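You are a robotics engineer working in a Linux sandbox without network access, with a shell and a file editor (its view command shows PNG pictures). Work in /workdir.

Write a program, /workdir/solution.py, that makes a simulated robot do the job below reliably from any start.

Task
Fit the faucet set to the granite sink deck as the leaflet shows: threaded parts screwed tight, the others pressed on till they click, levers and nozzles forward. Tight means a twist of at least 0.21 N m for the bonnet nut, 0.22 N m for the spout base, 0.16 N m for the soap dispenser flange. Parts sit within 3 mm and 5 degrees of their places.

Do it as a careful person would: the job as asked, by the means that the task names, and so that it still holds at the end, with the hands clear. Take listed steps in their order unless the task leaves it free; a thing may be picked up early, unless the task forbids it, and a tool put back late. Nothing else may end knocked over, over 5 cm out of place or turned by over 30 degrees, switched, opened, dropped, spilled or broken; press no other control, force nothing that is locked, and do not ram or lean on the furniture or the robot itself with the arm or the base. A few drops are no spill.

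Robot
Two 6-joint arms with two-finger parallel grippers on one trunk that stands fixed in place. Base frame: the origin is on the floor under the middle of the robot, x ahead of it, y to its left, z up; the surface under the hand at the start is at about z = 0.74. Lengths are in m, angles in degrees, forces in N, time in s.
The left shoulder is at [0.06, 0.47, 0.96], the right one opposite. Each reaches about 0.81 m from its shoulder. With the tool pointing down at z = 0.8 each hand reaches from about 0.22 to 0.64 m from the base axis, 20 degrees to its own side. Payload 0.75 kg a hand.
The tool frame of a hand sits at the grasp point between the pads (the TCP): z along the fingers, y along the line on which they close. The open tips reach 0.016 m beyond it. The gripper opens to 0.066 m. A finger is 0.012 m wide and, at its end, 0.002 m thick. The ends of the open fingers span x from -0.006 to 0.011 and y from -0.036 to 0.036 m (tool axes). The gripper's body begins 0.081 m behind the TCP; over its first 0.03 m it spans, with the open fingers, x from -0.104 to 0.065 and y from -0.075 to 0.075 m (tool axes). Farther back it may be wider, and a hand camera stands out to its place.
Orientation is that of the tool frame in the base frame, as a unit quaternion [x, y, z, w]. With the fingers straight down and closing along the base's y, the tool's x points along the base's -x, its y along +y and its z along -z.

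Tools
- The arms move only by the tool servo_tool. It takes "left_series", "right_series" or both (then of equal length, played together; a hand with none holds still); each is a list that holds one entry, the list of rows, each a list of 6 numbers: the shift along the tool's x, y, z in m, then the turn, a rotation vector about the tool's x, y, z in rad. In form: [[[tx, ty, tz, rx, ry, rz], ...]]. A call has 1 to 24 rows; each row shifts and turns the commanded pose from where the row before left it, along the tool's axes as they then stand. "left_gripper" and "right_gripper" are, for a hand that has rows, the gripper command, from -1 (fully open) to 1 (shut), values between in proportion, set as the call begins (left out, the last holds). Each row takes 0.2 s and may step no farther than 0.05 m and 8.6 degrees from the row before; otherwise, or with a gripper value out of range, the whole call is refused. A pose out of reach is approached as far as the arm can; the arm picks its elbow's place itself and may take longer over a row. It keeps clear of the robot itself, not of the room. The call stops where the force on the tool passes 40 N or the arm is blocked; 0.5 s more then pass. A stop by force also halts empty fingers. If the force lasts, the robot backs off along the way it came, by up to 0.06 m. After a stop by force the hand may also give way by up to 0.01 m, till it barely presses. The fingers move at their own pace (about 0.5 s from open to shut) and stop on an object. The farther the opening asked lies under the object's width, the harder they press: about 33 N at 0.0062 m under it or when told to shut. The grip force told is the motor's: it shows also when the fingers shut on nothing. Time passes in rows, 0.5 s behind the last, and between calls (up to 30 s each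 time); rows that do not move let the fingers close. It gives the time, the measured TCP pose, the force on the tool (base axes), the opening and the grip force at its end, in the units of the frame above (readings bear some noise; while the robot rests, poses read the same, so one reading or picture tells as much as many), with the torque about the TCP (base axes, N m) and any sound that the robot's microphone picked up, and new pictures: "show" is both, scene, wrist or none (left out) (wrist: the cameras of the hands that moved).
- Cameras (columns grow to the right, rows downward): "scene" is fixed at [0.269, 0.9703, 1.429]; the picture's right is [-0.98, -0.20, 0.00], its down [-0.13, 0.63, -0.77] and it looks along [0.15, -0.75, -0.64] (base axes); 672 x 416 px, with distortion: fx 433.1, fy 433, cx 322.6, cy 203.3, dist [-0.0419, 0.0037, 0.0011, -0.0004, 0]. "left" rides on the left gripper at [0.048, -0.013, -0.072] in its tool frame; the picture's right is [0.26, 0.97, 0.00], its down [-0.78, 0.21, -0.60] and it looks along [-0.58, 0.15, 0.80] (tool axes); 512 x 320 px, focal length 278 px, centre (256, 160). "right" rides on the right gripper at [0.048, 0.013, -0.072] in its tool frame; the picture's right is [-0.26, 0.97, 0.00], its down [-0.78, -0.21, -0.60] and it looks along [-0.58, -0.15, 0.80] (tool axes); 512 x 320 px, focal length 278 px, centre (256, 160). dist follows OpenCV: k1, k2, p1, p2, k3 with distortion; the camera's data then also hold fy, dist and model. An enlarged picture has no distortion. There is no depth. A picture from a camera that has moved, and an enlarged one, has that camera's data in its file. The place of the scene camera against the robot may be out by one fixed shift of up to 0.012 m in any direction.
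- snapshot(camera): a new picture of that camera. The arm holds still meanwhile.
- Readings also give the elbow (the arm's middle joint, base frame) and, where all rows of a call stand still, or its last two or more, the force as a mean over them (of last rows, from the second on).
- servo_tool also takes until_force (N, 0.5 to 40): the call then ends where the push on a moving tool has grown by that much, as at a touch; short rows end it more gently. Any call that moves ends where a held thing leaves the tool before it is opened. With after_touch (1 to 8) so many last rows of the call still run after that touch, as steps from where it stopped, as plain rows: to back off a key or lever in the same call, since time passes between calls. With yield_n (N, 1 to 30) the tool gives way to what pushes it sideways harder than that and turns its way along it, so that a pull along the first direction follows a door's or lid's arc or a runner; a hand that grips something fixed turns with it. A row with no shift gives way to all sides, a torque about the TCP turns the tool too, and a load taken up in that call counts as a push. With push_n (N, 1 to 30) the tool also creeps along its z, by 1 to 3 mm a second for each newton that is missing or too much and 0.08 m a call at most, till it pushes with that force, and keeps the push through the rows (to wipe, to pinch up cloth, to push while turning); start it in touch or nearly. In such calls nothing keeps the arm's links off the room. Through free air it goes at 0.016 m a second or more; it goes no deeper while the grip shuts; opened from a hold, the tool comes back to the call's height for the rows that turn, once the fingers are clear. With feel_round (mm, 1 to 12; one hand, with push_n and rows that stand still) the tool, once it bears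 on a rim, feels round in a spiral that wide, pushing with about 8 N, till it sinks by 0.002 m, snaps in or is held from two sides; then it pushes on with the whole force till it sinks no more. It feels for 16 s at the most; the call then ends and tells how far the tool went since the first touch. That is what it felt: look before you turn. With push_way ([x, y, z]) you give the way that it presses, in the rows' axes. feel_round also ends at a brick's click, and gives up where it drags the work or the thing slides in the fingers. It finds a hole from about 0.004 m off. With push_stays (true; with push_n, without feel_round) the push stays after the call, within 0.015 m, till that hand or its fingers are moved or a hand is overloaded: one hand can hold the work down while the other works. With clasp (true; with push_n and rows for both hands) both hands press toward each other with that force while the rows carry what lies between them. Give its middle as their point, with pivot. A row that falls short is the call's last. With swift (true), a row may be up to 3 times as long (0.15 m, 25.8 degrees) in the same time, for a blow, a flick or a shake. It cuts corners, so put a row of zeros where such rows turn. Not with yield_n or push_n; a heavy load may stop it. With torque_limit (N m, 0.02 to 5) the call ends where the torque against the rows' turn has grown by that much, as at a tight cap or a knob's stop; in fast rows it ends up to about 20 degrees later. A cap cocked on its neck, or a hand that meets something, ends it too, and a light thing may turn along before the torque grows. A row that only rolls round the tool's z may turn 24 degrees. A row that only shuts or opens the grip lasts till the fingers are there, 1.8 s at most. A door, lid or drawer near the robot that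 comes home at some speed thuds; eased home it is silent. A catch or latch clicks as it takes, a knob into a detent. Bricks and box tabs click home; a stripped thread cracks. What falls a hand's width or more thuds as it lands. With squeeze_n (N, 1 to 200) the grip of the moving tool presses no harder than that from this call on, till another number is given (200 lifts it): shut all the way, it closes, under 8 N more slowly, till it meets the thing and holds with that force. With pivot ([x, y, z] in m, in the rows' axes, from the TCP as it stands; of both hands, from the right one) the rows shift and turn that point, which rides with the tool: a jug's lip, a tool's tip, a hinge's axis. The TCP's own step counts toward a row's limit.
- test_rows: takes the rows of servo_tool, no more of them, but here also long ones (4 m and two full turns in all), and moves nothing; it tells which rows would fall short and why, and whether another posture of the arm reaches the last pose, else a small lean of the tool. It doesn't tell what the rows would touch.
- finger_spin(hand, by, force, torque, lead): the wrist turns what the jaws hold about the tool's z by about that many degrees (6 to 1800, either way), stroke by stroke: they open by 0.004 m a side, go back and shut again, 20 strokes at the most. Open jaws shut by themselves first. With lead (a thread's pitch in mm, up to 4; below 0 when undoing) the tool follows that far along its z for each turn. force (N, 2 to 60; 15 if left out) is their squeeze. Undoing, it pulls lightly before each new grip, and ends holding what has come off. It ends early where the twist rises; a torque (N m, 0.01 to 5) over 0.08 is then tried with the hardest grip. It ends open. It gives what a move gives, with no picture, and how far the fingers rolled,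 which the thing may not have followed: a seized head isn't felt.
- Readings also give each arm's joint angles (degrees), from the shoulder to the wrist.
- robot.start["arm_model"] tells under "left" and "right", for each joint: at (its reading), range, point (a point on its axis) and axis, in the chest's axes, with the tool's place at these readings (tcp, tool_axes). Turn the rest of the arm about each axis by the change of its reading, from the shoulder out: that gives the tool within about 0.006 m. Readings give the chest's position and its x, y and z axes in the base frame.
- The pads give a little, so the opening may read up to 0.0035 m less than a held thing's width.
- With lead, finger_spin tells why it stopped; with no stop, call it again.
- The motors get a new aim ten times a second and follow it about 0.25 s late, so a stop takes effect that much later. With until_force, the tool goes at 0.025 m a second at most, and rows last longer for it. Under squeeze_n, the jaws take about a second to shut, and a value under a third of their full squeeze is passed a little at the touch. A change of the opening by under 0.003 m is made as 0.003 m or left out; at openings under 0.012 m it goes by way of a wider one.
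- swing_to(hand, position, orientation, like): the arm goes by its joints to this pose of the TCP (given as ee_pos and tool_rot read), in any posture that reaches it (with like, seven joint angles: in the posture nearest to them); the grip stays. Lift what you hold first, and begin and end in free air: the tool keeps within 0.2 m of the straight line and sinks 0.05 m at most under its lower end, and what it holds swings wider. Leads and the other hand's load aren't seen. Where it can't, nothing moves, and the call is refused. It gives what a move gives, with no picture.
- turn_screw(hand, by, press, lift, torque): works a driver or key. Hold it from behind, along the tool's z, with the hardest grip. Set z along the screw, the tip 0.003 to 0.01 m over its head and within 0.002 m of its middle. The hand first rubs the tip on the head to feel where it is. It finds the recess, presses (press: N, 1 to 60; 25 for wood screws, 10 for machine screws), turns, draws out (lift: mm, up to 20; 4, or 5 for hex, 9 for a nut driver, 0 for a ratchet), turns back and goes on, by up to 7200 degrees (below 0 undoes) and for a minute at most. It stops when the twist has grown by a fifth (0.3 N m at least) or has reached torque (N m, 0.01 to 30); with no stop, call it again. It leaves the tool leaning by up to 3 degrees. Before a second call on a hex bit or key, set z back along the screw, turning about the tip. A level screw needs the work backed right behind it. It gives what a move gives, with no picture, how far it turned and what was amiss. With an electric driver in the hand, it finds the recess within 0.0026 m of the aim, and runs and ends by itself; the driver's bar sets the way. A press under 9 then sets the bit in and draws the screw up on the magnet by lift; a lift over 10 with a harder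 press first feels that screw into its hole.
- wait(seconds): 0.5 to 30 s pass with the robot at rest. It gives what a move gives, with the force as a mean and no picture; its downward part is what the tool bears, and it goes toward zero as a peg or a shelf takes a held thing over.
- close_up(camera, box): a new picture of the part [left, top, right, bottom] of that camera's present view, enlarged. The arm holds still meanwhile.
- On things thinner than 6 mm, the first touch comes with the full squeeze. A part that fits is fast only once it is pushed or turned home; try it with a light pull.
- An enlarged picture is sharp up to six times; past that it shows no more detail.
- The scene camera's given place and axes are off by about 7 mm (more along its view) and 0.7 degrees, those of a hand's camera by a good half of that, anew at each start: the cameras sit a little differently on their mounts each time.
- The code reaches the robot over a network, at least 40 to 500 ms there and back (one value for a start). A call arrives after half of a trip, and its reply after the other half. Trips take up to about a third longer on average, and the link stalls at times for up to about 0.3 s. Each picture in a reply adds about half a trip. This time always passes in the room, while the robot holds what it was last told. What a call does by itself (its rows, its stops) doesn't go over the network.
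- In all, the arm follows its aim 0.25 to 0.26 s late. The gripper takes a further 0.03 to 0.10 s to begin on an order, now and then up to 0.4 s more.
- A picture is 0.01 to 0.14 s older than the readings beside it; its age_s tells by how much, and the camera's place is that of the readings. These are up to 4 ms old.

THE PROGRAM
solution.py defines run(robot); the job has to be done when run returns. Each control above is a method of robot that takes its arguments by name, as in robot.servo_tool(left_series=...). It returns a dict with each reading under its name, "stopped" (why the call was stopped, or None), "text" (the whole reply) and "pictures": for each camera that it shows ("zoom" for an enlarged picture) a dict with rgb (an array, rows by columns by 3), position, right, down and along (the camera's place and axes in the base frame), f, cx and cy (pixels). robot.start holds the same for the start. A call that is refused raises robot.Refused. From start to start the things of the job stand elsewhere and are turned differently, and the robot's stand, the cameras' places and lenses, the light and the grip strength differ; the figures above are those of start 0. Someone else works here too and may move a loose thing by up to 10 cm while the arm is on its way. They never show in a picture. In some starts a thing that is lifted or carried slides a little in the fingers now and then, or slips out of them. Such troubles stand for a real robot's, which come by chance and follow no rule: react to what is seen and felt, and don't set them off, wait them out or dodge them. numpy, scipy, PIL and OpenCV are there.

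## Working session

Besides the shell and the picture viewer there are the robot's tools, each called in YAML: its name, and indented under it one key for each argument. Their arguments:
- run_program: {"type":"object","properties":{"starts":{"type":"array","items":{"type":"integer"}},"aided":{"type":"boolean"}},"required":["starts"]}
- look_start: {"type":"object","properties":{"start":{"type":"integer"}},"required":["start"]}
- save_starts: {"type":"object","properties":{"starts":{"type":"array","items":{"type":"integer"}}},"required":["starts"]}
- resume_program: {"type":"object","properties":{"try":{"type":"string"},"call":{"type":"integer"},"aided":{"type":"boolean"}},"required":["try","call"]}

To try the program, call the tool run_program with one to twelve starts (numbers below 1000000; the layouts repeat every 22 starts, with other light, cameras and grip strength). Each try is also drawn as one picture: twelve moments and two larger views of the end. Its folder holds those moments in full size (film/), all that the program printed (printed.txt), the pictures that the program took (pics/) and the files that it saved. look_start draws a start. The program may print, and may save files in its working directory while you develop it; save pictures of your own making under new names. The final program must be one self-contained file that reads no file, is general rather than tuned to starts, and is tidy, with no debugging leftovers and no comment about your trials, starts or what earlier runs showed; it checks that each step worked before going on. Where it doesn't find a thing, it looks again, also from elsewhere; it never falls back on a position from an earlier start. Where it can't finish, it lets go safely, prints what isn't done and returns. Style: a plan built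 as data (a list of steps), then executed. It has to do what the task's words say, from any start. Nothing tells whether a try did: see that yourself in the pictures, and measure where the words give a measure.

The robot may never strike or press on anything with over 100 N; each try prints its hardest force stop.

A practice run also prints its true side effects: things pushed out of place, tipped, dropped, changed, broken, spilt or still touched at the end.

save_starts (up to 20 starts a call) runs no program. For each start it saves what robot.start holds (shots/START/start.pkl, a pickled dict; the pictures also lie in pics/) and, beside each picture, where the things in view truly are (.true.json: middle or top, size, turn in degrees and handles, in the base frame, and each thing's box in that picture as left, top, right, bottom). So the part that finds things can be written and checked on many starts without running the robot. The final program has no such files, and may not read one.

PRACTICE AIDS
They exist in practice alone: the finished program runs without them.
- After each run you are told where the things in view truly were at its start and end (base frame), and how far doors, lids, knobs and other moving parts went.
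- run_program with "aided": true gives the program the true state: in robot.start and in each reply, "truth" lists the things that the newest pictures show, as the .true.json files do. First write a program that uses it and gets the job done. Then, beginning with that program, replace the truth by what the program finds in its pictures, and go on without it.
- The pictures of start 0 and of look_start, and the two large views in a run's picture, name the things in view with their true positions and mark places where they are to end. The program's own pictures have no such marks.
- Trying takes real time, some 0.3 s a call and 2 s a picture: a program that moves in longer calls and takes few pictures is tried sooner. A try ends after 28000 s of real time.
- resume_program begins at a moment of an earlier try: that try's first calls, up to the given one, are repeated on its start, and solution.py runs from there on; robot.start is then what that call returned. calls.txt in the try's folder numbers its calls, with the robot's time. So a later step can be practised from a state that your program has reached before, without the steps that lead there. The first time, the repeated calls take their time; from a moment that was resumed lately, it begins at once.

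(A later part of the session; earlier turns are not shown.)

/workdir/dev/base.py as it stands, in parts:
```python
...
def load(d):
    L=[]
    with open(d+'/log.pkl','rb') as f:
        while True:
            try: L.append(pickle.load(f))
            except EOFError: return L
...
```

run_program:
  starts: [0,2,3,5,6,9,12,16]
  aided: true

```text
start 0: the program ran to its end; ended at 3626 s after 1464 calls; force stops 1, the hardest at 40 N; side effects: none; picture: runs/039_start0/film.png
truly, at the start (base frame, m): granite sink deck middle [0.615, 0.182, 0.791], turned 91.0 degrees; red faucet cartridge middle [0.498, -0.139, 0.796], turned -86.0 degrees; handle escutcheon middle [0.33, 0.446, 0.758], turned -55.0 degrees; blue faucet cartridge middle [0.502, -0.195, 0.796], turned -86.0 degrees; handle escutcheon middle [0.309, -0.009, 0.758], turned 180.0 degrees; spout gasket middle [0.383, -0.174, 0.787], turned -86.0 degrees; soap pump middle [0.468, -0.317, 0.748], turned 33.0 degrees; side sprayer middle [0.343, 0.552, 0.754], turned 39.0 degrees; bonnet nut middle [0.482, 0.012, 0.748], turned 140.0 degrees; hot lever handle middle [0.409, 0.396, 0.756], turned 167.0 degrees; red index button middle [0.442, -0.143, 0.779], turned -86.0 degrees; bonnet nut middle [0.378, 0.0, 0.748], turned -85.0 degrees; cold lever handle middle [0.455, 0.124, 0.756], turned 143.0 degrees; blue index button middle [0.446, -0.199, 0.779], turned -86.0 degrees; spout base middle [0.368, 0.254, 0.76], turned 39.0 degrees; gooseneck spout middle [0.585, 0.524, 0.848], turned -88.0 degrees
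truly, at the end (base frame, m): granite sink deck middle [0.613, 0.184, 0.791], turned 91.0 degrees; handle escutcheon middle [0.611, 0.224, 0.826], turned 21.0 degrees; handle escutcheon middle [0.615, 0.063, 0.826], turned -64.0 degrees; soap pump middle [0.609, 0.384, 0.819], turned 178.0 degrees; side sprayer middle [0.616, 0.304, 0.86], turned 90.0 degrees; hot lever handle middle [0.639, 0.065, 0.861], turned 92.0 degrees; red index button middle [0.615, 0.064, 0.879], turned -92.0 degrees; cold lever handle middle [0.634, 0.235, 0.859], turned 116.0 degrees; blue index button middle [0.614, 0.225, 0.879], turned 42.0 degrees; spout base middle [0.614, 0.144, 0.831], turned 122.0 degrees; gooseneck spout middle [0.565, 0.652, 0.77], turned -88.0 degrees; soap dispenser flange middle [0.61, 0.384, 0.82], turned -60.0 degrees; soap pump head middle [0.631, 0.385, 0.858], turned 93.0 degrees; sprayer holder middle [0.611, 0.304, 0.814], turned 63.0 degrees; air gap cover middle [0.616, -0.016, 0.837], turned -100.0 degrees
gasket: the gasket is not on its station
gasket fitted at the spout stud
blue cartridge fitted at the cold valve
red cartridge fitted at the hot valve
spout base fitted at the spout stud
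nut fitted at the cold valve
nut fitted at the hot valve
escutcheon fitted at the cold valve
escutcheon fitted at the hot valve
cold lever fitted at the cold valve
hot lever fitted at the hot valve
blue button fitted at the cold valve
red button fitted at the hot valve
cap fitted at the air gap body
cover fitted at the air gap body
flange fitted at the soap stud
holder: the holder is not where it was
holder fitted at the sprayer hole
pump fitted at the soap stud
pump head: the pump head does not sit right
pump head: no place to look from
pump head fitted at the soap stud
sprayer fitted at the sprayer hole
spout: the spout lies badly in the fingers
spout: the spout is not where it was
spout: the spout is not where it was
spout: the spout is not where it was

start 2: the program ran to its end; ended at 2366 s after 1000 calls; force stops 1, the hardest at 40 N; side effects: none; picture: runs/039_start2/film.png
truly, at the start (base frame, m): granite sink deck middle [0.553, 0.005, 0.791], turned -90.0 degrees; red faucet cartridge middle [0.579, -0.278, 0.796], turned -90.0 degrees; handle escutcheon middle [0.337, 0.239, 0.758], turned -99.0 degrees; blue faucet cartridge middle [0.579, -0.334, 0.796], turned -90.0 degrees; handle escutcheon middle [0.435, -0.134, 0.758], turned 49.0 degrees; spout gasket middle [0.462, -0.306, 0.787], turned -90.0 degrees; soap pump middle [0.702, -0.457, 0.748], turned -132.0 degrees; side sprayer middle [0.324, 0.335, 0.754], turned 92.0 degrees; bonnet nut middle [0.381, 0.08, 0.748], turned -111.0 degrees; hot lever handle middle [0.519, 0.503, 0.756], turned -163.0 degrees; red index button middle [0.523, -0.278, 0.779], turned -90.0 degrees; bonnet nut middle [0.34, -0.136, 0.748], turned 109.0 degrees; cold lever handle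 middle [0.37, -0.415, 0.756], turned 0.0 degrees; blue index button middle [0.523, -0.334, 0.779], turned -90.0 degrees; spout base middle [0.44, 0.186, 0.76], turned -17.0 degrees; gooseneck spout middle [0.557, 0.34, 0.848], turned -91.0 degrees
truly, at the end (base frame, m): granite sink deck middle [0.533, 0.008, 0.791], turned -83.0 degrees; handle escutcheon middle [0.52, 0.127, 0.826], turned 175.0 degrees; handle escutcheon middle [0.538, -0.033, 0.826], turned 137.0 degrees; side sprayer middle [0.541, -0.112, 0.86], turned -83.0 degrees; hot lever handle middle [0.495, 0.124, 0.861], turned -84.0 degrees; red index button middle [0.52, 0.127, 0.879], turned -139.0 degrees; cold lever handle middle [0.514, -0.034, 0.861], turned -85.0 degrees; blue index button middle [0.538, -0.032, 0.879], turned 10.0 degrees; spout base middle [0.529, 0.048, 0.831], turned -66.0 degrees; gooseneck spout middle [0.475, 0.042, 0.923], turned -84.0 degrees; soap dispenser flange middle [0.557, -0.191, 0.82], turned 25.0 degrees; soap pump head middle [0.535, -0.193, 0.858], turned -84.0 degrees; sprayer holder middle [0.547, -0.111, 0.814], turned 161.0 degrees; air gap cover middle [0.51, 0.207, 0.837], turned -126.0 degrees
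gasket fitted at the spout stud
blue cartridge fitted at the cold valve
red cartridge fitted at the hot valve
spout base fitted at the spout stud
nut fitted at the cold valve
nut fitted at the hot valve
escutcheon fitted at the cold valve
escutcheon fitted at the hot valve
cold lever fitted at the cold valve
hot lever fitted at the hot valve
blue button fitted at the cold valve
red button fitted at the hot valve
cap fitted at the air gap body
cover fitted at the air gap body
flange fitted at the soap stud
holder fitted at the sprayer hole
pump fitted at the soap stud
pump head fitted at the soap stud
sprayer fitted at the sprayer hole
spout fitted at the spout stud

start 3: the program ran to its end; ended at 1368 s after 398 calls; force stops 0; side effects: none; picture: runs/039_start3/film.png
truly, at the start (base frame, m): granite sink deck middle [0.536, 0.183, 0.791], turned -83.0 degrees; red faucet cartridge middle [0.562, -0.131, 0.796], turned -88.0 degrees; handle escutcheon middle [0.334, 0.518, 0.758], turned -167.0 degrees; blue faucet cartridge middle [0.565, -0.187, 0.796], turned -88.0 degrees; handle escutcheon middle [0.315, 0.044, 0.758], turned -87.0 degrees; spout gasket middle [0.447, -0.164, 0.787], turned -88.0 degrees; soap pump middle [0.309, -0.066, 0.748], turned -19.0 degrees; side sprayer middle [0.499, 0.662, 0.754], turned -30.0 degrees; bonnet nut middle [0.397, 0.304, 0.748], turned 96.0 degrees; hot lever handle middle [0.361, 0.678, 0.756], turned 46.0 degrees; red index button middle [0.506, -0.134, 0.779], turned -88.0 degrees; bonnet nut middle [0.415, 0.39, 0.748], turned -52.0 degrees; cold lever handle middle [0.383, 0.14, 0.756], turned 31.0 degrees; blue index button middle [0.509, -0.19, 0.779], turned -88.0 degrees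; spout base middle [0.303, 0.206, 0.76], turned -89.0 degrees; gooseneck spout middle [0.547, 0.519, 0.848], turned -88.0 degrees
truly, at the end (base frame, m): granite sink deck middle [0.536, 0.183, 0.791], turned -83.0 degrees; red faucet cartridge middle [0.562, -0.132, 0.796], turned -88.0 degrees; handle escutcheon middle [0.334, 0.518, 0.758], turned -167.0 degrees; blue faucet cartridge middle [0.565, -0.188, 0.796], turned -88.0 degrees; handle escutcheon middle [0.315, 0.044, 0.758], turned -87.0 degrees; spout gasket middle [0.544, 0.234, 0.834], turned -43.0 degrees; soap pump middle [0.309, -0.066, 0.748], turned -19.0 degrees; side sprayer middle [0.499, 0.662, 0.754], turned -30.0 degrees; bonnet nut middle [0.397, 0.304, 0.748], turned 96.0 degrees; hot lever handle middle [0.361, 0.678, 0.756], turned 46.0 degrees; red index button middle [0.506, -0.135, 0.779], turned -88.0 degrees; bonnet nut middle [0.415, 0.39, 0.748], turned -52.0 degrees; cold lever handle middle [0.383, 0.14, 0.756], turned 31.0 degrees; blue index button middle [0.509, -0.19, 0.779], turned -88.0 degrees; spout base middle [0.303, 0.206, 0.76], turned -89.0 degrees; gooseneck spout middle [0.547, 0.519, 0.848], turned -88.0 degrees
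gasket: the gasket is not on its station
gasket: the gasket can't be found
gasket: the gasket can't be found
gasket: the gasket can't be found

start 5: the program ran to its end; ended at 3984 s after 1526 calls; force stops 0; side effects: none; picture: runs/039_start5/film.png
truly, at the start (base frame, m): granite sink deck middle [0.505, 0.015, 0.791], turned -90.0 degrees; red faucet cartridge middle [0.465, -0.344, 0.796], turned -89.0 degrees; handle escutcheon middle [0.403, 0.269, 0.758], turned -95.0 degrees; blue faucet cartridge middle [0.466, -0.4, 0.796], turned -89.0 degrees; handle escutcheon middle [0.317, -0.155, 0.758], turned -50.0 degrees; spout gasket middle [0.349, -0.375, 0.787], turned -89.0 degrees; soap pump middle [0.301, -0.265, 0.748], turned -162.0 degrees; side sprayer middle [0.453, 0.48, 0.754], turned -23.0 degrees; bonnet nut middle [0.299, 0.4, 0.748], turned 59.0 degrees; hot lever handle middle [0.38, 0.18, 0.756], turned -171.0 degrees; red index button middle [0.409, -0.345, 0.779], turned -89.0 degrees; bonnet nut middle [0.279, -0.079, 0.748], turned 92.0 degrees; cold lever handle middle [0.402, -0.096, 0.756], turned 180.0 degrees; blue index button middle [0.41, -0.401, 0.779], turned -89.0 degrees; spout base middle [0.301, 0.222, 0.76], turned 43.0 degrees; gooseneck spout middle [0.494, 0.36, 0.848], turned -90.0 degrees
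truly, at the end (base frame, m): granite sink deck middle [0.497, 0.019, 0.791], turned -91.0 degrees; handle escutcheon middle [0.498, 0.139, 0.828], turned -179.0 degrees; handle escutcheon middle [0.496, -0.02, 0.826], turned -121.0 degrees; soap pump middle [0.495, -0.18, 0.819], turned -177.0 degrees; side sprayer middle [0.489, -0.1, 0.861], turned -91.0 degrees; hot lever handle middle [0.474, 0.14, 0.862], turned -92.0 degrees; red index button middle [0.498, 0.139, 0.88], turned 50.0 degrees; cold lever handle middle [0.472, -0.02, 0.861], turned -91.0 degrees; blue index button middle [0.497, -0.021, 0.879], turned -132.0 degrees; spout base middle [0.497, 0.059, 0.831], turned -97.0 degrees; gooseneck spout middle [0.494, 0.36, 0.848], turned -90.0 degrees; soap dispenser flange middle [0.495, -0.181, 0.82], turned 8.0 degrees; soap pump head middle [0.474, -0.181, 0.858], turned -88.0 degrees; sprayer holder middle [0.496, -0.1, 0.815], turned 123.0 degrees; air gap cover middle [0.499, 0.219, 0.838], turned 0.0 degrees; leaflet middle [0.773, -0.069, 0.873], turned -86.0 degrees
gasket fitted at the spout stud
blue cartridge fitted at the cold valve
red cartridge fitted at the hot valve
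spout base: the spout base does not go in
spout base fitted at the spout stud
nut fitted at the cold valve
nut fitted at the hot valve
escutcheon fitted at the cold valve
escutcheon fitted at the hot valve
cold lever fitted at the cold valve
hot lever fitted at the hot valve
blue button fitted at the cold valve
red button fitted at the hot valve
cap fitted at the air gap body
cover fitted at the air gap body
flange: the flange is not in the fingers
flange fitted at the soap stud
holder fitted at the sprayer hole
pump fitted at the soap stud
pump head fitted at the soap stud
sprayer fitted at the sprayer hole

start 6: the program ran to its end; ended at 738 s after 201 calls; force stops 0; side effects: none; picture: runs/039_start6/film.png
truly, at the start (base frame, m): granite sink deck middle [0.505, 0.015, 0.791], turned -90.0 degrees; red faucet cartridge middle [0.487, -0.302, 0.796], turned -90.0 degrees; handle escutcheon middle [0.298, 0.246, 0.758], turned 157.0 degrees; blue faucet cartridge middle [0.487, -0.358, 0.796], turned -90.0 degrees; handle escutcheon middle [0.281, -0.289, 0.758], turned 104.0 degrees; spout gasket middle [0.37, -0.33, 0.787], turned -90.0 degrees; soap pump middle [0.63, -0.137, 0.748], turned -91.0 degrees; side sprayer middle [0.475, 0.466, 0.754], turned -33.0 degrees; bonnet nut middle [0.291, 0.33, 0.748], turned 81.0 degrees; hot lever handle middle [0.38, 0.164, 0.756], turned -73.0 degrees; red index button middle [0.431, -0.302, 0.779], turned -90.0 degrees; bonnet nut middle [0.608, -0.016, 0.748], turned 61.0 degrees; cold lever handle middle [0.382, -0.173, 0.756], turned -55.0 degrees; blue index button middle [0.431, -0.358, 0.779], turned -90.0 degrees; spout base middle [0.283, 0.119, 0.76], turned -103.0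 degrees; gooseneck spout middle [0.518, 0.336, 0.848], turned -93.0 degrees
truly, at the end (base frame, m): granite sink deck middle [0.505, 0.015, 0.791], turned -90.0 degrees; handle escutcheon middle [0.298, 0.246, 0.758], turned 157.0 degrees; blue faucet cartridge middle [0.487, -0.358, 0.796], turned -90.0 degrees; handle escutcheon middle [0.281, -0.289, 0.758], turned 104.0 degrees; spout gasket middle [0.489, 0.09, 0.809], turned -139.0 degrees; soap pump middle [0.63, -0.137, 0.748], turned -91.0 degrees; side sprayer middle [0.475, 0.466, 0.754], turned -33.0 degrees; bonnet nut middle [0.291, 0.33, 0.748], turned 81.0 degrees; hot lever handle middle [0.38, 0.164, 0.756], turned -73.0 degrees; red index button middle [0.431, -0.302, 0.779], turned -90.0 degrees; bonnet nut middle [0.608, -0.016, 0.748], turned 61.0 degrees; cold lever handle middle [0.382, -0.173, 0.756], turned -55.0 degrees; blue index button middle [0.431, -0.358, 0.779], turned -90.0 degrees; gooseneck spout middle [0.518, 0.336, 0.848], turned -93.0 degrees; soap pump head middle [0.395, -0.038, 0.751], turned 91.0 degrees; sprayer holder middle [0.321, -0.447, 0.76], turned -75.0 degrees
gasket: the gasket is not on its station
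gasket: there is no way to get at the gasket
gasket: there is no way to get at the gasket
gasket: there is no way to get at the gasket

start 9: the program ran to its end; ended at 731 s after 222 calls; force stops 0; side effects: none; picture: runs/039_start9/film.png
truly, at the start (base frame, m): granite sink deck middle [0.605, 0.065, 0.791], turned -90.0 degrees; red faucet cartridge middle [0.567, -0.302, 0.796], turned -88.0 degrees; handle escutcheon middle [0.336, 0.316, 0.758], turned 128.0 degrees; blue faucet cartridge middle [0.569, -0.358, 0.796], turned -88.0 degrees; handle escutcheon middle [0.338, -0.155, 0.758], turned -29.0 degrees; spout gasket middle [0.451, -0.335, 0.787], turned -88.0 degrees; soap pump middle [0.688, -0.33, 0.748], turned 139.0 degrees; side sprayer middle [0.438, 0.283, 0.755], turned 22.0 degrees; bonnet nut middle [0.426, 0.247, 0.748], turned 169.0 degrees; hot lever handle middle [0.536, 0.334, 0.756], turned -90.0 degrees; red index button middle [0.511, -0.304, 0.779], turned -88.0 degrees; bonnet nut middle [0.475, -0.065, 0.748], turned -138.0 degrees; cold lever handle middle [0.297, -0.022, 0.756], turned -179.0 degrees; blue index button middle [0.513, -0.36, 0.779], turned -88.0 degrees; spout base middle [0.49, 0.141, 0.76], turned 45.0 degrees; gooseneck spout middle [0.63, 0.436, 0.848], turned -95.0 degrees
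truly, at the end (base frame, m): granite sink deck middle [0.605, 0.065, 0.791], turned -90.0 degrees; red faucet cartridge middle [0.567, -0.302, 0.796], turned -88.0 degrees; handle escutcheon middle [0.336, 0.316, 0.758], turned 128.0 degrees; blue faucet cartridge middle [0.569, -0.358, 0.796], turned -88.0 degrees; handle escutcheon middle [0.338, -0.155, 0.758], turned -29.0 degrees; spout gasket middle [0.599, 0.067, 0.809], turned 57.0 degrees; soap pump middle [0.688, -0.33, 0.748], turned 139.0 degrees; side sprayer middle [0.438, 0.283, 0.755], turned 22.0 degrees; bonnet nut middle [0.426, 0.247, 0.748], turned 169.0 degrees; hot lever handle middle [0.536, 0.334, 0.756], turned -90.0 degrees; red index button middle [0.511, -0.304, 0.779], turned -88.0 degrees; blue index button middle [0.513, -0.36, 0.779], turned -88.0 degrees; spout base middle [0.49, 0.141, 0.76], turned 45.0 degrees; gooseneck spout middle [0.63, 0.436, 0.848], turned -95.0 degrees; soap dispenser flange middle [0.361, -0.29, 0.752], turned -142.0 degrees; sprayer holder middle [0.451, -0.227, 0.76], turned -26.0 degrees
gasket: the gasket is not on its station
gasket: there is no way to get at the gasket
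gasket: there is no way to get at the gasket
gasket: there is no way to get at the gasket

start 12: the program ran to its end; ended at 785 s after 217 calls; force stops 0; side effects: none; picture: runs/039_start12/film.png
truly, at the start (base frame, m): granite sink deck middle [0.555, -0.085, 0.791], turned -90.0 degrees; red faucet cartridge middle [0.558, -0.44, 0.796], turned -91.0 degrees; handle escutcheon middle [0.439, -0.115, 0.758], turned 168.0 degrees; blue faucet cartridge middle [0.557, -0.496, 0.796], turned -91.0 degrees; handle escutcheon middle [0.337, -0.23, 0.758], turned 118.0 degrees; spout gasket middle [0.441, -0.466, 0.787], turned -91.0 degrees; soap pump middle [0.659, -0.287, 0.748], turned -161.0 degrees; side sprayer middle [0.58, 0.227, 0.754], turned 135.0 degrees; bonnet nut middle [0.338, 0.065, 0.748], turned 96.0 degrees; hot lever handle middle [0.447, 0.137, 0.756], turned 3.0 degrees; red index button middle [0.502, -0.439, 0.779], turned -91.0 degrees; bonnet nut middle [0.656, -0.067, 0.748], turned 127.0 degrees; cold lever handle middle [0.411, -0.215, 0.756], turned -11.0 degrees; blue index button middle [0.501, -0.495, 0.779], turned -91.0 degrees; spout base middle [0.311, 0.27, 0.76], turned -93.0 degrees; gooseneck spout middle [0.524, 0.296, 0.848], turned -89.0 degrees
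truly, at the end (base frame, m): granite sink deck middle [0.555, -0.085, 0.791], turned -90.0 degrees; red faucet cartridge middle [0.558, -0.44, 0.796], turned -91.0 degrees; handle escutcheon middle [0.439, -0.115, 0.758], turned 168.0 degrees; blue faucet cartridge middle [0.557, -0.496, 0.796], turned -91.0 degrees; handle escutcheon middle [0.337, -0.23, 0.758], turned 118.0 degrees; spout gasket middle [0.521, -0.061, 0.809], turned -135.0 degrees; soap pump middle [0.659, -0.287, 0.748], turned -161.0 degrees; side sprayer middle [0.58, 0.227, 0.754], turned 135.0 degrees; bonnet nut middle [0.338, 0.065, 0.748], turned 96.0 degrees; hot lever handle middle [0.447, 0.137, 0.756], turned 3.0 degrees; red index button middle [0.502, -0.439, 0.779], turned -91.0 degrees; bonnet nut middle [0.656, -0.067, 0.748], turned 127.0 degrees; cold lever handle middle [0.411, -0.215, 0.756], turned -11.0 degrees; blue index button middle [0.501, -0.495, 0.779], turned -91.0 degrees; spout base middle [0.311, 0.27, 0.76], turned -93.0 degrees; gooseneck spout middle [0.524, 0.296, 0.848], turned -89.0 degrees
gasket: the gasket is not on its station
gasket: the gasket lies badly in the fingers
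gasket: there is no way to get at the gasket
gasket: there is no way to get at the gasket

start 16: the program ran to its end; ended at 845 s after 244 calls; force stops 0; side effects: none; picture: runs/039_start16/film.png
truly, at the start (base frame, m): granite sink deck middle [0.487, 0.016, 0.791], turned -89.0 degrees; red faucet cartridge middle [0.487, -0.302, 0.796], turned -90.0 degrees; handle escutcheon middle [0.287, 0.011, 0.758], turned 23.0 degrees; blue faucet cartridge middle [0.487, -0.358, 0.796], turned -90.0 degrees; handle escutcheon middle [0.281, -0.194, 0.758], turned 108.0 degrees; spout gasket middle [0.37, -0.33, 0.787], turned -90.0 degrees; soap pump middle [0.63, -0.364, 0.748], turned -179.0 degrees; side sprayer middle [0.372, 0.442, 0.754], turned 2.0 degrees; bonnet nut middle [0.269, 0.252, 0.748], turned -175.0 degrees; hot lever handle middle [0.359, 0.263, 0.756], turned -28.0 degrees; red index button middle [0.431, -0.302, 0.779], turned -90.0 degrees; bonnet nut middle [0.289, -0.126, 0.748], turned 89.0 degrees; cold lever handle middle [0.286, -0.378, 0.756], turned 2.0 degrees; blue index button middle [0.431, -0.358, 0.779], turned -90.0 degrees; spout base middle [0.272, 0.105, 0.76], turned -90.0 degrees; gooseneck spout middle [0.539, 0.382, 0.848], turned -89.0 degrees
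truly, at the end (base frame, m): granite sink deck middle [0.487, 0.016, 0.791], turned -89.0 degrees; red faucet cartridge middle [0.486, -0.305, 0.796], turned -90.0 degrees; handle escutcheon middle [0.287, 0.011, 0.758], turned 23.0 degrees; blue faucet cartridge middle [0.485, -0.36, 0.796], turned -90.0 degrees; handle escutcheon middle [0.281, -0.194, 0.758], turned 108.0 degrees; spout gasket middle [0.478, 0.027, 0.823], turned -107.0 degrees; soap pump middle [0.63, -0.364, 0.748], turned -179.0 degrees; side sprayer middle [0.372, 0.442, 0.754], turned 2.0 degrees; bonnet nut middle [0.269, 0.252, 0.748], turned -175.0 degrees; hot lever handle middle [0.359, 0.263, 0.756], turned -28.0 degrees; red index button middle [0.43, -0.305, 0.779], turned -90.0 degrees; bonnet nut middle [0.289, -0.126, 0.748], turned 89.0 degrees; cold lever handle middle [0.286, -0.378, 0.756], turned 2.0 degrees; blue index button middle [0.429, -0.36, 0.779], turned -90.0 degrees; spout base middle [0.272, 0.105, 0.76], turned -90.0 degrees; gooseneck spout middle [0.539, 0.382, 0.848], turned -89.0 degrees
gasket: the gasket lies badly in the fingers
gasket: the gasket is not on its station
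gasket: the gasket is not where it was
gasket: out of reach
out of reach
```

```bash
cd /workdir
for n in 0 2 3 5 6 9 12 16; do echo "== $n"; awk '/^STEP 1 /{exit} {print}' runs/039_start$n/steps.txt | grep -v "^FIND\|^STEP" | head -9 | cut -c1-150; done
```

```text
== 0
  grab #63 l cost 3 grip gasket -4.5/9.0 tilt 45 at [381 -172 789]
  sighted #83 [-0.1 0.2 -0.5] hold [7.6 -0.0 12.2]
  drop #93 lean 0.2 at [0.4 -0.1 27.6] gap 0.0509
  TROUBLE #100 Lost('the gasket is not on its station') < fit finish check check inspect
  MOVED gasket [612 149 831] by 20 lean 42
  grab #135 l cost 2 grip gasket -4.5/9.0 tilt 22 at [613 149 830]
  sighted #155 [-0.9 -0.7 -1.7] hold [6.6 -1.2 12.7]
  drop #167 lean 0.3 at [-0.3 -0.1 28.2] gap 0.0509
  check #172 h -0.2 turn 0.0 lean 0 | true foot 0 tilt 0
== 2
  grab #66 r cost 3 grip gasket -4.5/9.0 tilt 45 at [471 -301 788]
  sighted #86 [-0.2 0.6 0.8] hold [6.3 0.2 11.8]
  drop #97 lean 0.2 at [-0.4 -0.5 26.9] gap 0.0481
  check #102 h 0.4 turn 0.0 lean 0 | true foot 0 tilt 0
== 3
  grab #64 l cost 11 grip gasket 0/9.0 tilt 50 at [452 -168 789]
  sighted #85 [-0.1 0.1 -0.2] hold [8.5 -0.6 18.8]
  drop #91 lean 0.5 at [-0.2 -0.3 27.1] gap 0.0504
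  check #96 h 21.8 turn 0.0 lean 5 | true foot -7 tilt 46
  again #110 True clicks 0
  TROUBLE #114 Lost('the gasket is not on its station') < fit finish check check inspect
  TROUBLE #209 Lost("the gasket can't be found") < fit part_for
  TROUBLE #299 Lost("the gasket can't be found") < fit part_for
  TROUBLE #393 Lost("the gasket can't be found") < fit part_for
== 5
  grab #62 r cost 2 grip gasket -4.5/9.0 tilt 35 at [342 -376 791]
  sighted #83 [-0.2 -0.4 -1.6] hold [5.6 0.5 12.6]
  drop #86 lean 0.5 at [0.1 -0.2 28.5] gap 0.0503
  check #93 h -4.8 turn 0.0 lean 0 | true foot -6 tilt 44
== 6
  grab #65 r cost 2 grip gasket -4.5/9.0 tilt 35 at [373 -329 787]
  sighted #85 [-0.2 -0.1 -1.0] hold [6.1 -0.5 12.0]
  drop #91 lean 0.1 at [-0.1 -0.5 28.1] gap 0.0508
  TROUBLE #98 Lost('the gasket is not on its station') < fit finish check check inspect
  MOVED gasket [490 91 810] by 38 lean 0
  TROUBLE #130 Failed('there is no way to get at the gasket') < fit mount next_move with_caution
  TROUBLE #162 Failed('there is no way to get at the gasket') < fit mount next_move with_caution
  TROUBLE #195 Failed('there is no way to get at the gasket') < fit mount next_move with_caution
LEFT ['gasket', 'blue cartridge', 'red cartridge', 'spout base', 'nut', 'nut', 'escutcheon', 'escutcheon', 'cold lever', 'hot lever', 'blue button', '
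== 9
  grab #63 r cost 15 grip gasket -2/9.0 tilt 10 at [452 -334 790] > [348 -86]
  drop #77 lean 0.5 at [-258.5 -190.6 -64.6] gap 0.0461
  grab #82 l cost 8 grip gasket 0/9.0 tilt 25 at [349 -85 745]
  sighted #103 [0.1 -0.0 0.0] hold [11.1 0.5 16.7]
  drop #112 lean 0.7 at [0.4 0.2 28.7] gap 0.0526
  TROUBLE #119 Lost('the gasket is not on its station') < fit finish check check inspect
  MOVED gasket [601 67 811] by 39 lean 0
  TROUBLE #151 Failed('there is no way to get at the gasket') < fit mount next_move with_caution
  TROUBLE #184 Failed('there is no way to get at the gasket') < fit mount next_move with_caution
== 12
  grab #64 r cost 1 grip gasket -4.5/9.0 tilt 25 at [443 -467 787]
  sighted #85 [-0.5 -0.5 -1.8] hold [7.6 -0.8 10.4]
  drop #89 lean 0.3 at [-0.0 0.3 28.9] gap 0.0521
  TROUBLE #96 Lost('the gasket is not on its station') < fit finish check check inspect
  MOVED gasket [515 -64 808] by 46 lean 0
  grab #133 r cost 7 grip gasket 0/9.0 tilt 25 at [515 -64 809]
  TROUBLE #142 Failed('the gasket lies badly in the fingers') < fit mount lift measure_hold measure_hold
  drop #148 lean 0.1 at [-235.7 50.6 -68.8] gap 0.0471
  MOVED gasket [524 -63 808] by 223 lean 0
== 16
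  grab #64 r cost 2 grip gasket -4.5/9.0 tilt 30 at [373 -329 789]
  TROUBLE #74 Failed('the gasket lies badly in the fingers') < fit mount lift measure_hold measure_hold
  drop #80 lean 1.1 at [-114.0 -389.1 -20.1] gap 0.0485
  MOVED gasket [368 -331 789] by 6 lean 0
  grab #115 r cost 2 grip gasket -4.5/9.0 tilt 30 at [368 -330 789]
  sighted #135 [-0.1 -0.3 -1.3] hold [6.9 0.2 9.6]
  drop #145 lean 0.5 at [0.2 0.1 25.7] gap 0.0508
  TROUBLE #152 Lost('the gasket is not on its station') < fit finish check check inspect
  MOVED gasket [477 86 813] by 31 lean 0
```

```bash
cd /workdir; cat dev/track.py dev/o.sh; dev/o.sh runs/039_start6 83 98 | cut -c1-170; dev/o.sh runs/039_start2 92 99 | cut -c1-170; grep -n '"gasket"\|"spout stud"' src/15_shapes.py; ls runs/039_start6 runs/039_start6/pics | head -30
```

```text
"""python3 dev/track.py RUN NAME... : when the truth of things changed"""
import sys,pickle
def track(d,names):
    last={};i=-1
    with open(f'/workdir/runs/{d}/log.pkl','rb') as f:
        while True:
            try: n,k,r=pickle.load(f)
            except EOFError: return
            if n=='note': continue
            i+=1
            for t in r.get('truth') or []:
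                if any(x in t['name'] for x in names):
                    v=[round(x*1e3) for x in t['centre']]+[t['yaw'],t['tilt']];o=last.get(t['name'])
                    if not o or max(abs(a-b) for a,b in zip(v,o[0]))>1.5: print(f"{o[1] if o else ''}-{i}",t['name'],v);last[t['name']]=[v,i]
                    else: o[1]=i
track(sys.argv[1],sys.argv[2:])
#!/bin/bash
# usage: o.sh run [from] [to] : compact log
f=/workdir/runs/$1/out.txt; [ -f $f ] || f=$(ls -d /workdir/runs/$1*|head -1)/out.txt
awk -v a=${2:-0} -v b=${3:-99999} '{if($2 ~ /^t[0-9]+$/) n=$1} n>=a && n<=b' $f | if [ -n "$FULL" ]; then cat; else sed -E 's/ T\[[^]]*\]//; s/(err \[[^]]*\]) \[[^]]*\]/\1/'; fi | sed -E 's/ +at / /; s/ t[0-9]+ / /; s/ +$//' | cut -c1-${W:-170}
135:STATIONS = {"air gap body": -200, "hot valve": -120, "spout stud": -40, "cold valve": 40, "sprayer hole": 120, "soap stud": 200}
136:SLOTS = {"gasket": ("tray", 84.5, 0, 45), "button": ("tray", 23.5, 28, 29.5), "cartridge": ("tray", 32.5, 28, 28.3), "spout": ("stand", 85, 0, 7)}
168:        "hot valve": stud(12, 22, "red"), "cold valve": stud(12, 22, "blue"), "spout stud": stud(13, 25), "soap stud": stud(10, 15),
174:        "gasket": Shape(lathe("black", (20, 0), (26, 0), (26, 3), (14, 3), (14, 0), (20, 0))),
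runs/039_start6:
cal.pkl
calls.txt
errors.pkl
film
film.png
log.pkl
out.txt
pics
printed.txt
sheet00.jpg
snap_0_130.pkl
snap_0_162.pkl
snap_0_195.pkl
snap_0_63.pkl
solution.py
steps.txt
things.pkl

runs/039_start6/pics:
000_left.json
000_left.png
000_right.json
000_right.png
000_scene.json
000_scene.png
007_right.json
007_right.png
009_right.json
009_right.pngls: cannot access '/workdir/runs/runs/039_start6*': No such file or directory
awk: fatal: cannot open file `/out.txt' for reading: No such file or directory
ls: cannot access '/workdir/runs/runs/039_start2*': No such file or directory
awk: fatal: cannot open file `/out.txt' for reading: No such file or directory
```

```bash
cd /workdir; dev/o.sh 039_start6 81 96 | cut -c1-170; python3 dev/track.py 039_start6 gasket; dev/o.sh 039_start2 95 99 | cut -c1-170;  python3 dev/track.py 039_start2 gasket | tail -4; sed -n 158,170p src/15_shapes.py
```

```text
81 r n3 [504.5 54.9 852.2] err [0.1 -0.2 0.2] F[-2 -2 2] gap 50.8
82 l n1 [339.4 359.5 1057.2] err [-0.6 -0.5 -2.8] F[-1 0 0] gap 66.0
   fit deck+ 2 score 0.34 moved [0.8 -1.0 -1.5] turned [-0.0 0.0 0.0] -> [0.7 -1.7 -1.4]
84 r n1 [504.3 54.8 851.2] err [-0.1 -0.3 -0.8] F[-2 -2 2] gap 50.8
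   fit deck+ 2 score 0.65 moved [1.2 0.9 -0.8] turned [0.0 0.0 -0.0] -> [1.2 1.2 -0.8]
   fit gasket 1.5 score 0.09 moved [1.5 0.7 0.4] turned [0.4 1.5 0.0] -> [507.6 56.9 839.4]
  sighted #85 [-0.2 -0.1 -1.0] hold [6.1 -0.5 12.0]
86 r n3 [504.3 54.6 850.7] err [-0.2 -0.5 -1.3] F[-1 -1 2] gap 50.8
87 r n3 [504.3 54.7 850.3] err [-0.1 -0.5 -1.7] F[-1 -0 2] gap 50.8
88 r n3 [504.1 54.6 849.6] err [-0.3 -0.5 -2.4] F[-1 -0 2] gap 50.8
89 r n3 [504.1 54.6 849.2] err [-0.3 -0.5 -2.8] F[-1 -1 2] gap 50.8
90 r n3 [504.2 54.5 849.1] err [-0.3 -0.6 -2.9] F[-4 -4 1] gap 50.8
91 r n3 [504.3 54.6 849.1] err [-0.2 -0.5 -2.9] F[-7 -8 1] gap 50.8
  drop #91 lean 0.1 [-0.1 -0.5 28.1] gap 0.0508
92 r n2 [503.8 54.5 847.3] err [-0.6 -0.6 -4.7] F[1 1 0] gap 66.0
93 r n6 [496.4 45.5 873.0] err [1.3 1.5 0.7] F[10 13 -2] gap 66.0
94 l n12 [220.1 550.4 1120.6] err [0.1 0.4 0.6] F[1 -0 -4] gap 66.0
95 r n4 [453.1 40.7 904.6] err [0.2 0.2 2.3] F[8 10 -1] gap 66.0
   fit deck+ 2 score 0.50 moved [0.4 0.2 0.2] turned [0.0 0.0 0.2] -> [0.0 -0.6 0.4]
   fit gasket 0.4 score 0.21 moved [0.3 -0.2 -1.5] turned [-0.2 -0.2 -0.0] -> [506.6 56.4 806.4]
   fit gasket 1 score 0.17 moved [-0.2 0.2 -1.1] turned [16.1 7.7 0.0] -> [505.9 57.2 822.9]
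-0 spout gasket [370, -330, 787, -90.0, 0]
72-73 spout gasket [371, -330, 835, -90.0, 0]
74-75 spout gasket [372, -330, 837, -90.0, 1]
75-76 spout gasket [491, 89, 856, -139.0, 0]
78-79 spout gasket [489, 90, 809, -139.0, 0]
95 r n3 [555.1 47.1 848.4] err [-0.4 0.2 -4.0] F[5 4 2] gap 48.1
96 r n3 [555.1 46.9 847.9] err [-0.4 0.0 -4.5] F[-0 -0 1] gap 48.1
97 r n3 [555.4 46.6 847.8] err [-0.1 -0.3 -4.6] F[-1 -1 1] gap 48.1
  drop #97 lean 0.2 [-0.4 -0.5 26.9] gap 0.0481
98 r n2 [555.5 46.7 848.0] err [-0.0 -0.1 -4.4] F[-4 -2 1] gap 66.0
99 r n6 [550.2 29.3 870.3] err [3.4 -2.2 0.4] F[13 11 -3] gap 66.0
81-82 spout gasket [553, 45, 839, -120.0, 0]
93-94 spout gasket [553, 45, 837, -120.0, 0]
97-98 spout gasket [554, 46, 809, -120.0, 0]
665-666 spout gasket [529, 49, 809, -113.0, 0]

def build_shapes():
    """All shapes stand on z = 0 with levers and nozzles along +x; the deck has its top at z = 0."""
    bend = [(55 - 55 * math.cos(angle), 136 + 55 * math.sin(angle)) for angle in np.linspace(0, math.pi, 19)]
    grooves = [item for z in (13, 18, 23) for item in ((20.5, z), "groove", (20.5, z + 2), "chrome")]
    return {
        "deck": Shape(block("stone", (-45, 45), (-240, 240), (-30, 0)), block("stone", (-55, 55), (-178, -142), (-68, -30)),
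                      block("stone", (-55, 55), (142, 178), (-68, -30))),
        "air gap body": Shape(lathe("white", (0, 0), (15, 0), (15, 32), (13.8, 34), (11.8, 34), (11.8, 20), (5.1, 20),
                                    (5.1, 32), (3.4, 32), (3.4, 20), (0, 20))),
        "hot valve": stud(12, 22, "red"), "cold valve": stud(12, 22, "blue"), "spout stud": stud(13, 25), "soap stud": stud(10, 15),
        "sprayer hole": Shape(lathe("stone", (17, 0), (15, 0), (15, -30), (17, -30))),
        "tray": Shape(block("wood", (-124, 124), (-48, 48), (0, 38))),
```

View /workdir/runs/039_start6/sheet00.jpg

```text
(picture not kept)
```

```bash
cd /workdir; for n in 0 3 5 9 12 16; do echo "== $n"; python3 dev/track.py 039_start$n gasket | sed 's/spout gasket //' | tr '\n' ';' | cut -c1-700; echo; grep -E '^[0-9]+ t' runs/039_start$n/out.txt | awk '{for(i=1;i<=NF;i++) if($i=="gap"){g=$(i+1)}; if($3!=a||g-p>0.6||p-g>0.6){printf "%s%s:%s ",$1,$3,g}; p=g;a=$3; if($1>170) exit}' | cut -c1-400; echo; done
```

```text
== 0
-0 [383, -174, 787, -86.0, 0];70-71 [383, -175, 834, -87.0, 0];71-72 [383, -176, 836, -87.0, 0];72-73 [383, -176, 838, -87.0, 0];73-74 [617, 143, 852, 6.0, 1];76-77 [617, 145, 828, 6.0, 41];142-143 [616, 146, 873, 6.0, 42];144-145 [616, 145, 876, 6.0, 42];145-146 [592, 119, 856, -101.0, 0];148-149 [615, 143, 852, -101.0, 0];149-150 [616, 143, 844, -101.0, 0];150-151 [617, 143, 841, -101.0, 0];155-156 [616, 143, 839, -101.0, 0];158-159 [616, 142, 837, -101.0, 0];163-164 [615, 143, 834, -101.0, 1];165-166 [615, 143, 836, -101.0, 1];166-167 [616, 142, 838, -101.0, 1];167-168 [616, 142, 809, -101.0, 0];376-377 [615, 144, 809, -101.0, 0];

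2l:66.1 4r:66.1 35l:66.1 68l:48.1 73r:66.1 74l:47.9 77l:50.9 82r:66.1 84l:50.9 94l:65.9 96r:66.1 97l:65.9 120r:66.1 135l:65.9 140l:50.9 145r:66.1 146l:50.9 154r:66.1 156l:50.9 168l:66.1 170r:66.1 171l:66.1 

== 3
-0 [447, -164, 787, -88.0, 0];68-69 [453, -168, 787, -98.0, 0];71-72 [456, -171, 858, -98.0, 2];73-74 [457, -172, 862, -98.0, 2];74-75 [456, -171, 858, -98.0, 2];75-76 [534, 225, 852, 2.0, 0];78-79 [535, 226, 828, -8.0, 48];79-80 [534, 226, 828, -7.0, 46];103-104 [534, 226, 828, -9.0, 46];104-105 [547, 236, 833, -50.0, 97];108-109 [544, 234, 833, -43.0, 90];

2l:66.1 4r:66.1 36l:66.1 69l:46.8 70l:47.6 74r:66.1 76l:47.6 79l:50.4 84r:66.1 86l:50.4 92l:65.5 94r:66.1 95l:65.5 98l:37.5 111l:65.5 134r:66.1 165l:65.5 

== 5
-0 [349, -375, 787, -89.0, 0];66-67 [347, -374, 787, -89.0, 0];69-70 [350, -373, 838, -90.0, 1];73-74 [512, 69, 856, -129.0, 1];76-77 [509, 67, 827, -146.0, 44];168-169 [512, 71, 828, -146.0, 30];170-171 [515, 73, 833, -148.0, 0];174-175 [514, 71, 826, -154.0, 41];177-178 [517, 73, 827, -154.0, 29];178-179 [518, 77, 833, -151.0, 0];182-183 [516, 76, 825, -154.0, 38];186-187 [518, 80, 833, -148.0, 0];190-191 [516, 79, 824, -151.0, 35];194-195 [519, 83, 829, -148.0, 14];195-196 [519, 84, 833, -147.0, 0];199-200 [517, 85, 822, -149.0, 30];203-204 [518, 90, 833, -145.0, 0];206-207 [517, 90, 833, -143.0, 0];207-208 [515, 92, 809, -146.0, 0];882-883 [485, 96, 809, -138.0, 0];1223-1224 [472, 96, 80

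2l:66.0 4r:66.0 34l:66.0 62r:66.0 67r:47.3 72l:66.0 74r:47.3 77r:50.3 80l:66.0 82r:50.3 87r:66.0 89l:66.0 90r:66.0 95r:29.9 99r:11.4 120r:30.4 122r:66.0 127r:29.9 131r:11.6 153r:30.4 155r:66.0 159l:66.0 160l:52.0 164l:36.0 

== 9
-0 [451, -335, 787, -88.0, 0];70-71 [454, -335, 842, -88.0, 1];73-74 [349, -85, 772, 40.0, 1];74-75 [348, -86, 756, 40.0, 1];75-76 [348, -86, 747, 40.0, 1];76-77 [348, -86, 745, 40.0, 1];77-78 [348, -86, 741, 40.0, 0];89-90 [351, -91, 803, 40.0, 2];91-92 [351, -92, 806, 40.0, 2];92-93 [350, -90, 806, 40.0, 1];93-94 [601, 69, 853, 55.0, 1];96-97 [599, 67, 809, 57.0, 0];

2l:66.1 4r:66.1 35l:66.1 63r:66.1 68r:45.7 78r:66.1 81l:66.1 87l:45.5 92r:66.1 94l:45.5 97l:52.6 102r:66.1 104l:52.6 113l:65.5 115r:66.1 116l:65.5 138r:66.1 171l:65.5 

== 12
-0 [441, -466, 787, -91.0, 0];68-69 [441, -468, 787, -96.0, 0];71-72 [443, -468, 842, -97.0, 1];73-74 [444, -468, 844, -97.0, 1];75-76 [513, -62, 869, -146.0, 0];78-79 [512, -62, 809, -146.0, 0];137-138 [520, -62, 810, -135.0, 0];

2l:66.1 4r:66.1 34l:66.1 64r:66.1 69r:46.0 74l:66.1 76r:46.0 79r:52.1 82l:66.1 84r:52.1 90r:65.7 92l:66.1 93r:65.7 115l:66.1 132r:65.7 138r:47.5 140r:46.7 149r:65.7 166l:66.1 

== 16
-0 [370, -330, 787, -90.0, 0];68-69 [369, -331, 788, -84.0, 0];71-72 [368, -333, 787, -85.0, 0];78-79 [368, -338, 798, -82.0, 46];79-80 [365, -341, 802, -59.0, 66];80-81 [365, -332, 787, -75.0, 0];122-123 [363, -332, 835, -75.0, 0];124-125 [365, -332, 837, -74.0, 0];125-126 [474, 85, 855, -114.0, 0];128-129 [473, 85, 822, -120.0, 30];135-136 [473, 86, 823, -115.0, 32];139-140 [474, 85, 822, -118.0, 31];142-143 [473, 86, 823, -112.0, 34];145-146 [474, 86, 822, -119.0, 30];229-230 [476, 85, 822, -119.0, 31];230-231 [475, 86, 870, -119.0, 31];232-233 [476, 85, 873, -119.0, 31];233-234 [462, 35, 862, -106.0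, 31];237-238 [478, 27, 823, -107.0, 32];

2l:66.0 4r:66.0 36l:66.0 64r:66.0 69r:48.5 72r:47.3 80r:48.5 81r:65.5 99l:66.0 115r:65.5 120r:47.5 125l:66.0 126r:47.5 129r:50.5 132l:66.0 134r:50.5 146r:65.5 148l:66.0 149r:65.5 
```

```bash
cd /workdir; cat > tmp/g1.py <<'EOF'
import sys,pickle,glob,numpy as np
for d in sorted(glob.glob('/workdir/runs/03[89]_start*')):
    out=[];i=-1;last={}
    with open(d+'/log.pkl','rb') as f:
        while i<260:
            try: n,k,r=pickle.load(f)
            except EOFError: break
            if n=='note': continue
            i+=1
            if n!='servo_tool': continue
            for a in('left','right'):
                if a+'_gripper' in k:
                    c=(1-k[a+'_gripper'])*33;g=r[a+'_finger_gap']*1e3;F=r[a+'_grip_force'];o=last.get(a,(66,66,0))
                    if 44<c<56 and c!=52 and(abs(c-o[0])>.3 or abs(g-o[1])>.35 or abs(F-o[2])>1.5): out.append(f'{i}{a[0]}{c:.0f}:{g:.1f}/{F:.0f}');last[a]=(c,g,F)
                    elif not 44<c<56:
                        if 44<o[0]<56: out.append('|')
                        last[a]=(c,g,F)
    print(d.split('/')[-1].replace('start',''),' '.join(out)[:230])
EOF
python3 tmp/g1.py; grep -h "drop\|check" runs/038_*/steps.txt | cut -c1-70 | head -40 | paste - - | cut -c1-150
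```

```text
038_0 14l47:48.1/3 |
038_1 12r47:47.9/4 | 29l47:47.6/3 45l47:49.6/12 |
038_10 12r47:47.7/3 19r47:47.3/2 | 30l47:46.0/5 | 73l47:49.8/16 |
038_14 14r47:48.2/4 |
038_16 12r47:48.0/5 13r47:47.5/4 16r47:47.0/3 |
038_3 14l47:47.6/3 |
038_5 12r47:48.3/3 13r47:46.7/0 19r47:45.9/0 |
038_7 14r47:45.4/6 | 47r47:50.4/25 | 86r47:50.7/29 |
039_0 68l47:48.1/4 77l50:50.9/0 | 140l47:50.9/19 | 247l52:52.0/0 |
039_12 69r47:46.0/6 79r52:52.1/0 | 138r47:47.5/2 140r47:46.7/7 141r47:47.1/0 |
039_16 69r47:48.5/8 72r47:47.3/0 80r47:48.5/3 | 120r47:47.5/2 122r47:47.8/4 129r50:50.5/0 | 228l47:48.0/2 238l50:51.0/0 |
039_2 71r47:48.1/4 80r50:48.1/3 | 181l52:52.0/0 | 228l52:52.2/0 | 232l52:52.0/0 | 236l52:52.2/0 | 240l52:52.2/0 | 244l52:52.2/0 | 248l52:52.2/0 | 252l52:52.2/0 | 256l52:52.2/0 | 260l52:52.2/0
039_3 69l47:46.8/0 70l47:47.6/2 79l50:50.4/0 |
039_5 67r47:47.3/0 70r47:47.3/4 77r50:50.3/0 | 160l52:52.0/0 |
039_6 70r47:48.0/3 79r50:50.8/0 |
039_9 68r47:45.7/5 77r47:46.1/7 | 87l47:45.5/5 97l52:52.6/0 |
  drop #32 lean 0.5 at [-0.1 -0.5 28.4] gap 0.0481	  check #37 h -0.1 turn 0.0 lean 0 | true foot 0 tilt 0
  drop #18 lean 0.3 at [-254.9 -134.2 -61.0] gap 0.0479	  drop #48 lean 1.9 at [-0.1 -0.1 26.9] gap 0.0496
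  check #53 h -0.4 turn 0.0 lean 1 | true foot 0 tilt 0	  drop #19 lean 0.2 at [-185.5 -132.5 -64.0] gap 0.0473
  drop #48 lean 1.2 at [-0.5 0.0 27.5] gap 0.0459	  check #53 h 19.9 turn 0.0 lean 19 | true foot 9 tilt 18
  check #67 h 18.4 turn 0.0 lean 28 | true foot 3 tilt 29	  drop #98 lean 1.3 at [-0.5 -0.6 29.8] gap 0.0498
  check #103 h -0.4 turn 0.0 lean 0 | true foot 0 tilt 0	  TROUBLE #18 Refused('it found no way there; nothing moved') < fit mo
  drop #24 lean 0.3 at [-152.9 -408.4 -22.2] gap 0.0484	  TROUBLE #16 Lost('the arm was stopped on its way') < fit mount drop 
  drop #22 lean 0.6 at [-113.6 -387.7 -20.4] gap 0.0473	  drop #30 lean 0.4 at [0.3 -0.2 28.6] gap 0.0476
  check #35 h 0.1 turn 0.0 lean 1 | true foot 0 tilt 0	  drop #20 lean 1.0 at [-165.2 -424.2 -14.9] gap 0.0456
  drop #36 lean 0.4 at [0.2 -0.4 26.6] gap 0.0454	  check #41 h 18.5 turn 0.0 lean 24 | true foot 8 tilt 23
  drop #75 lean 0.4 at [0.4 -0.4 31.2] gap 0.0504	  check #80 h 19.7 turn 0.0 lean 21 | true foot 7 tilt 21
  drop #111 lean 1.3 at [-0.1 -0.0 28.4] gap 0.0507	  check #116 h 0.1 turn 0.0 lean 0 | true foot 0 tilt 0
```

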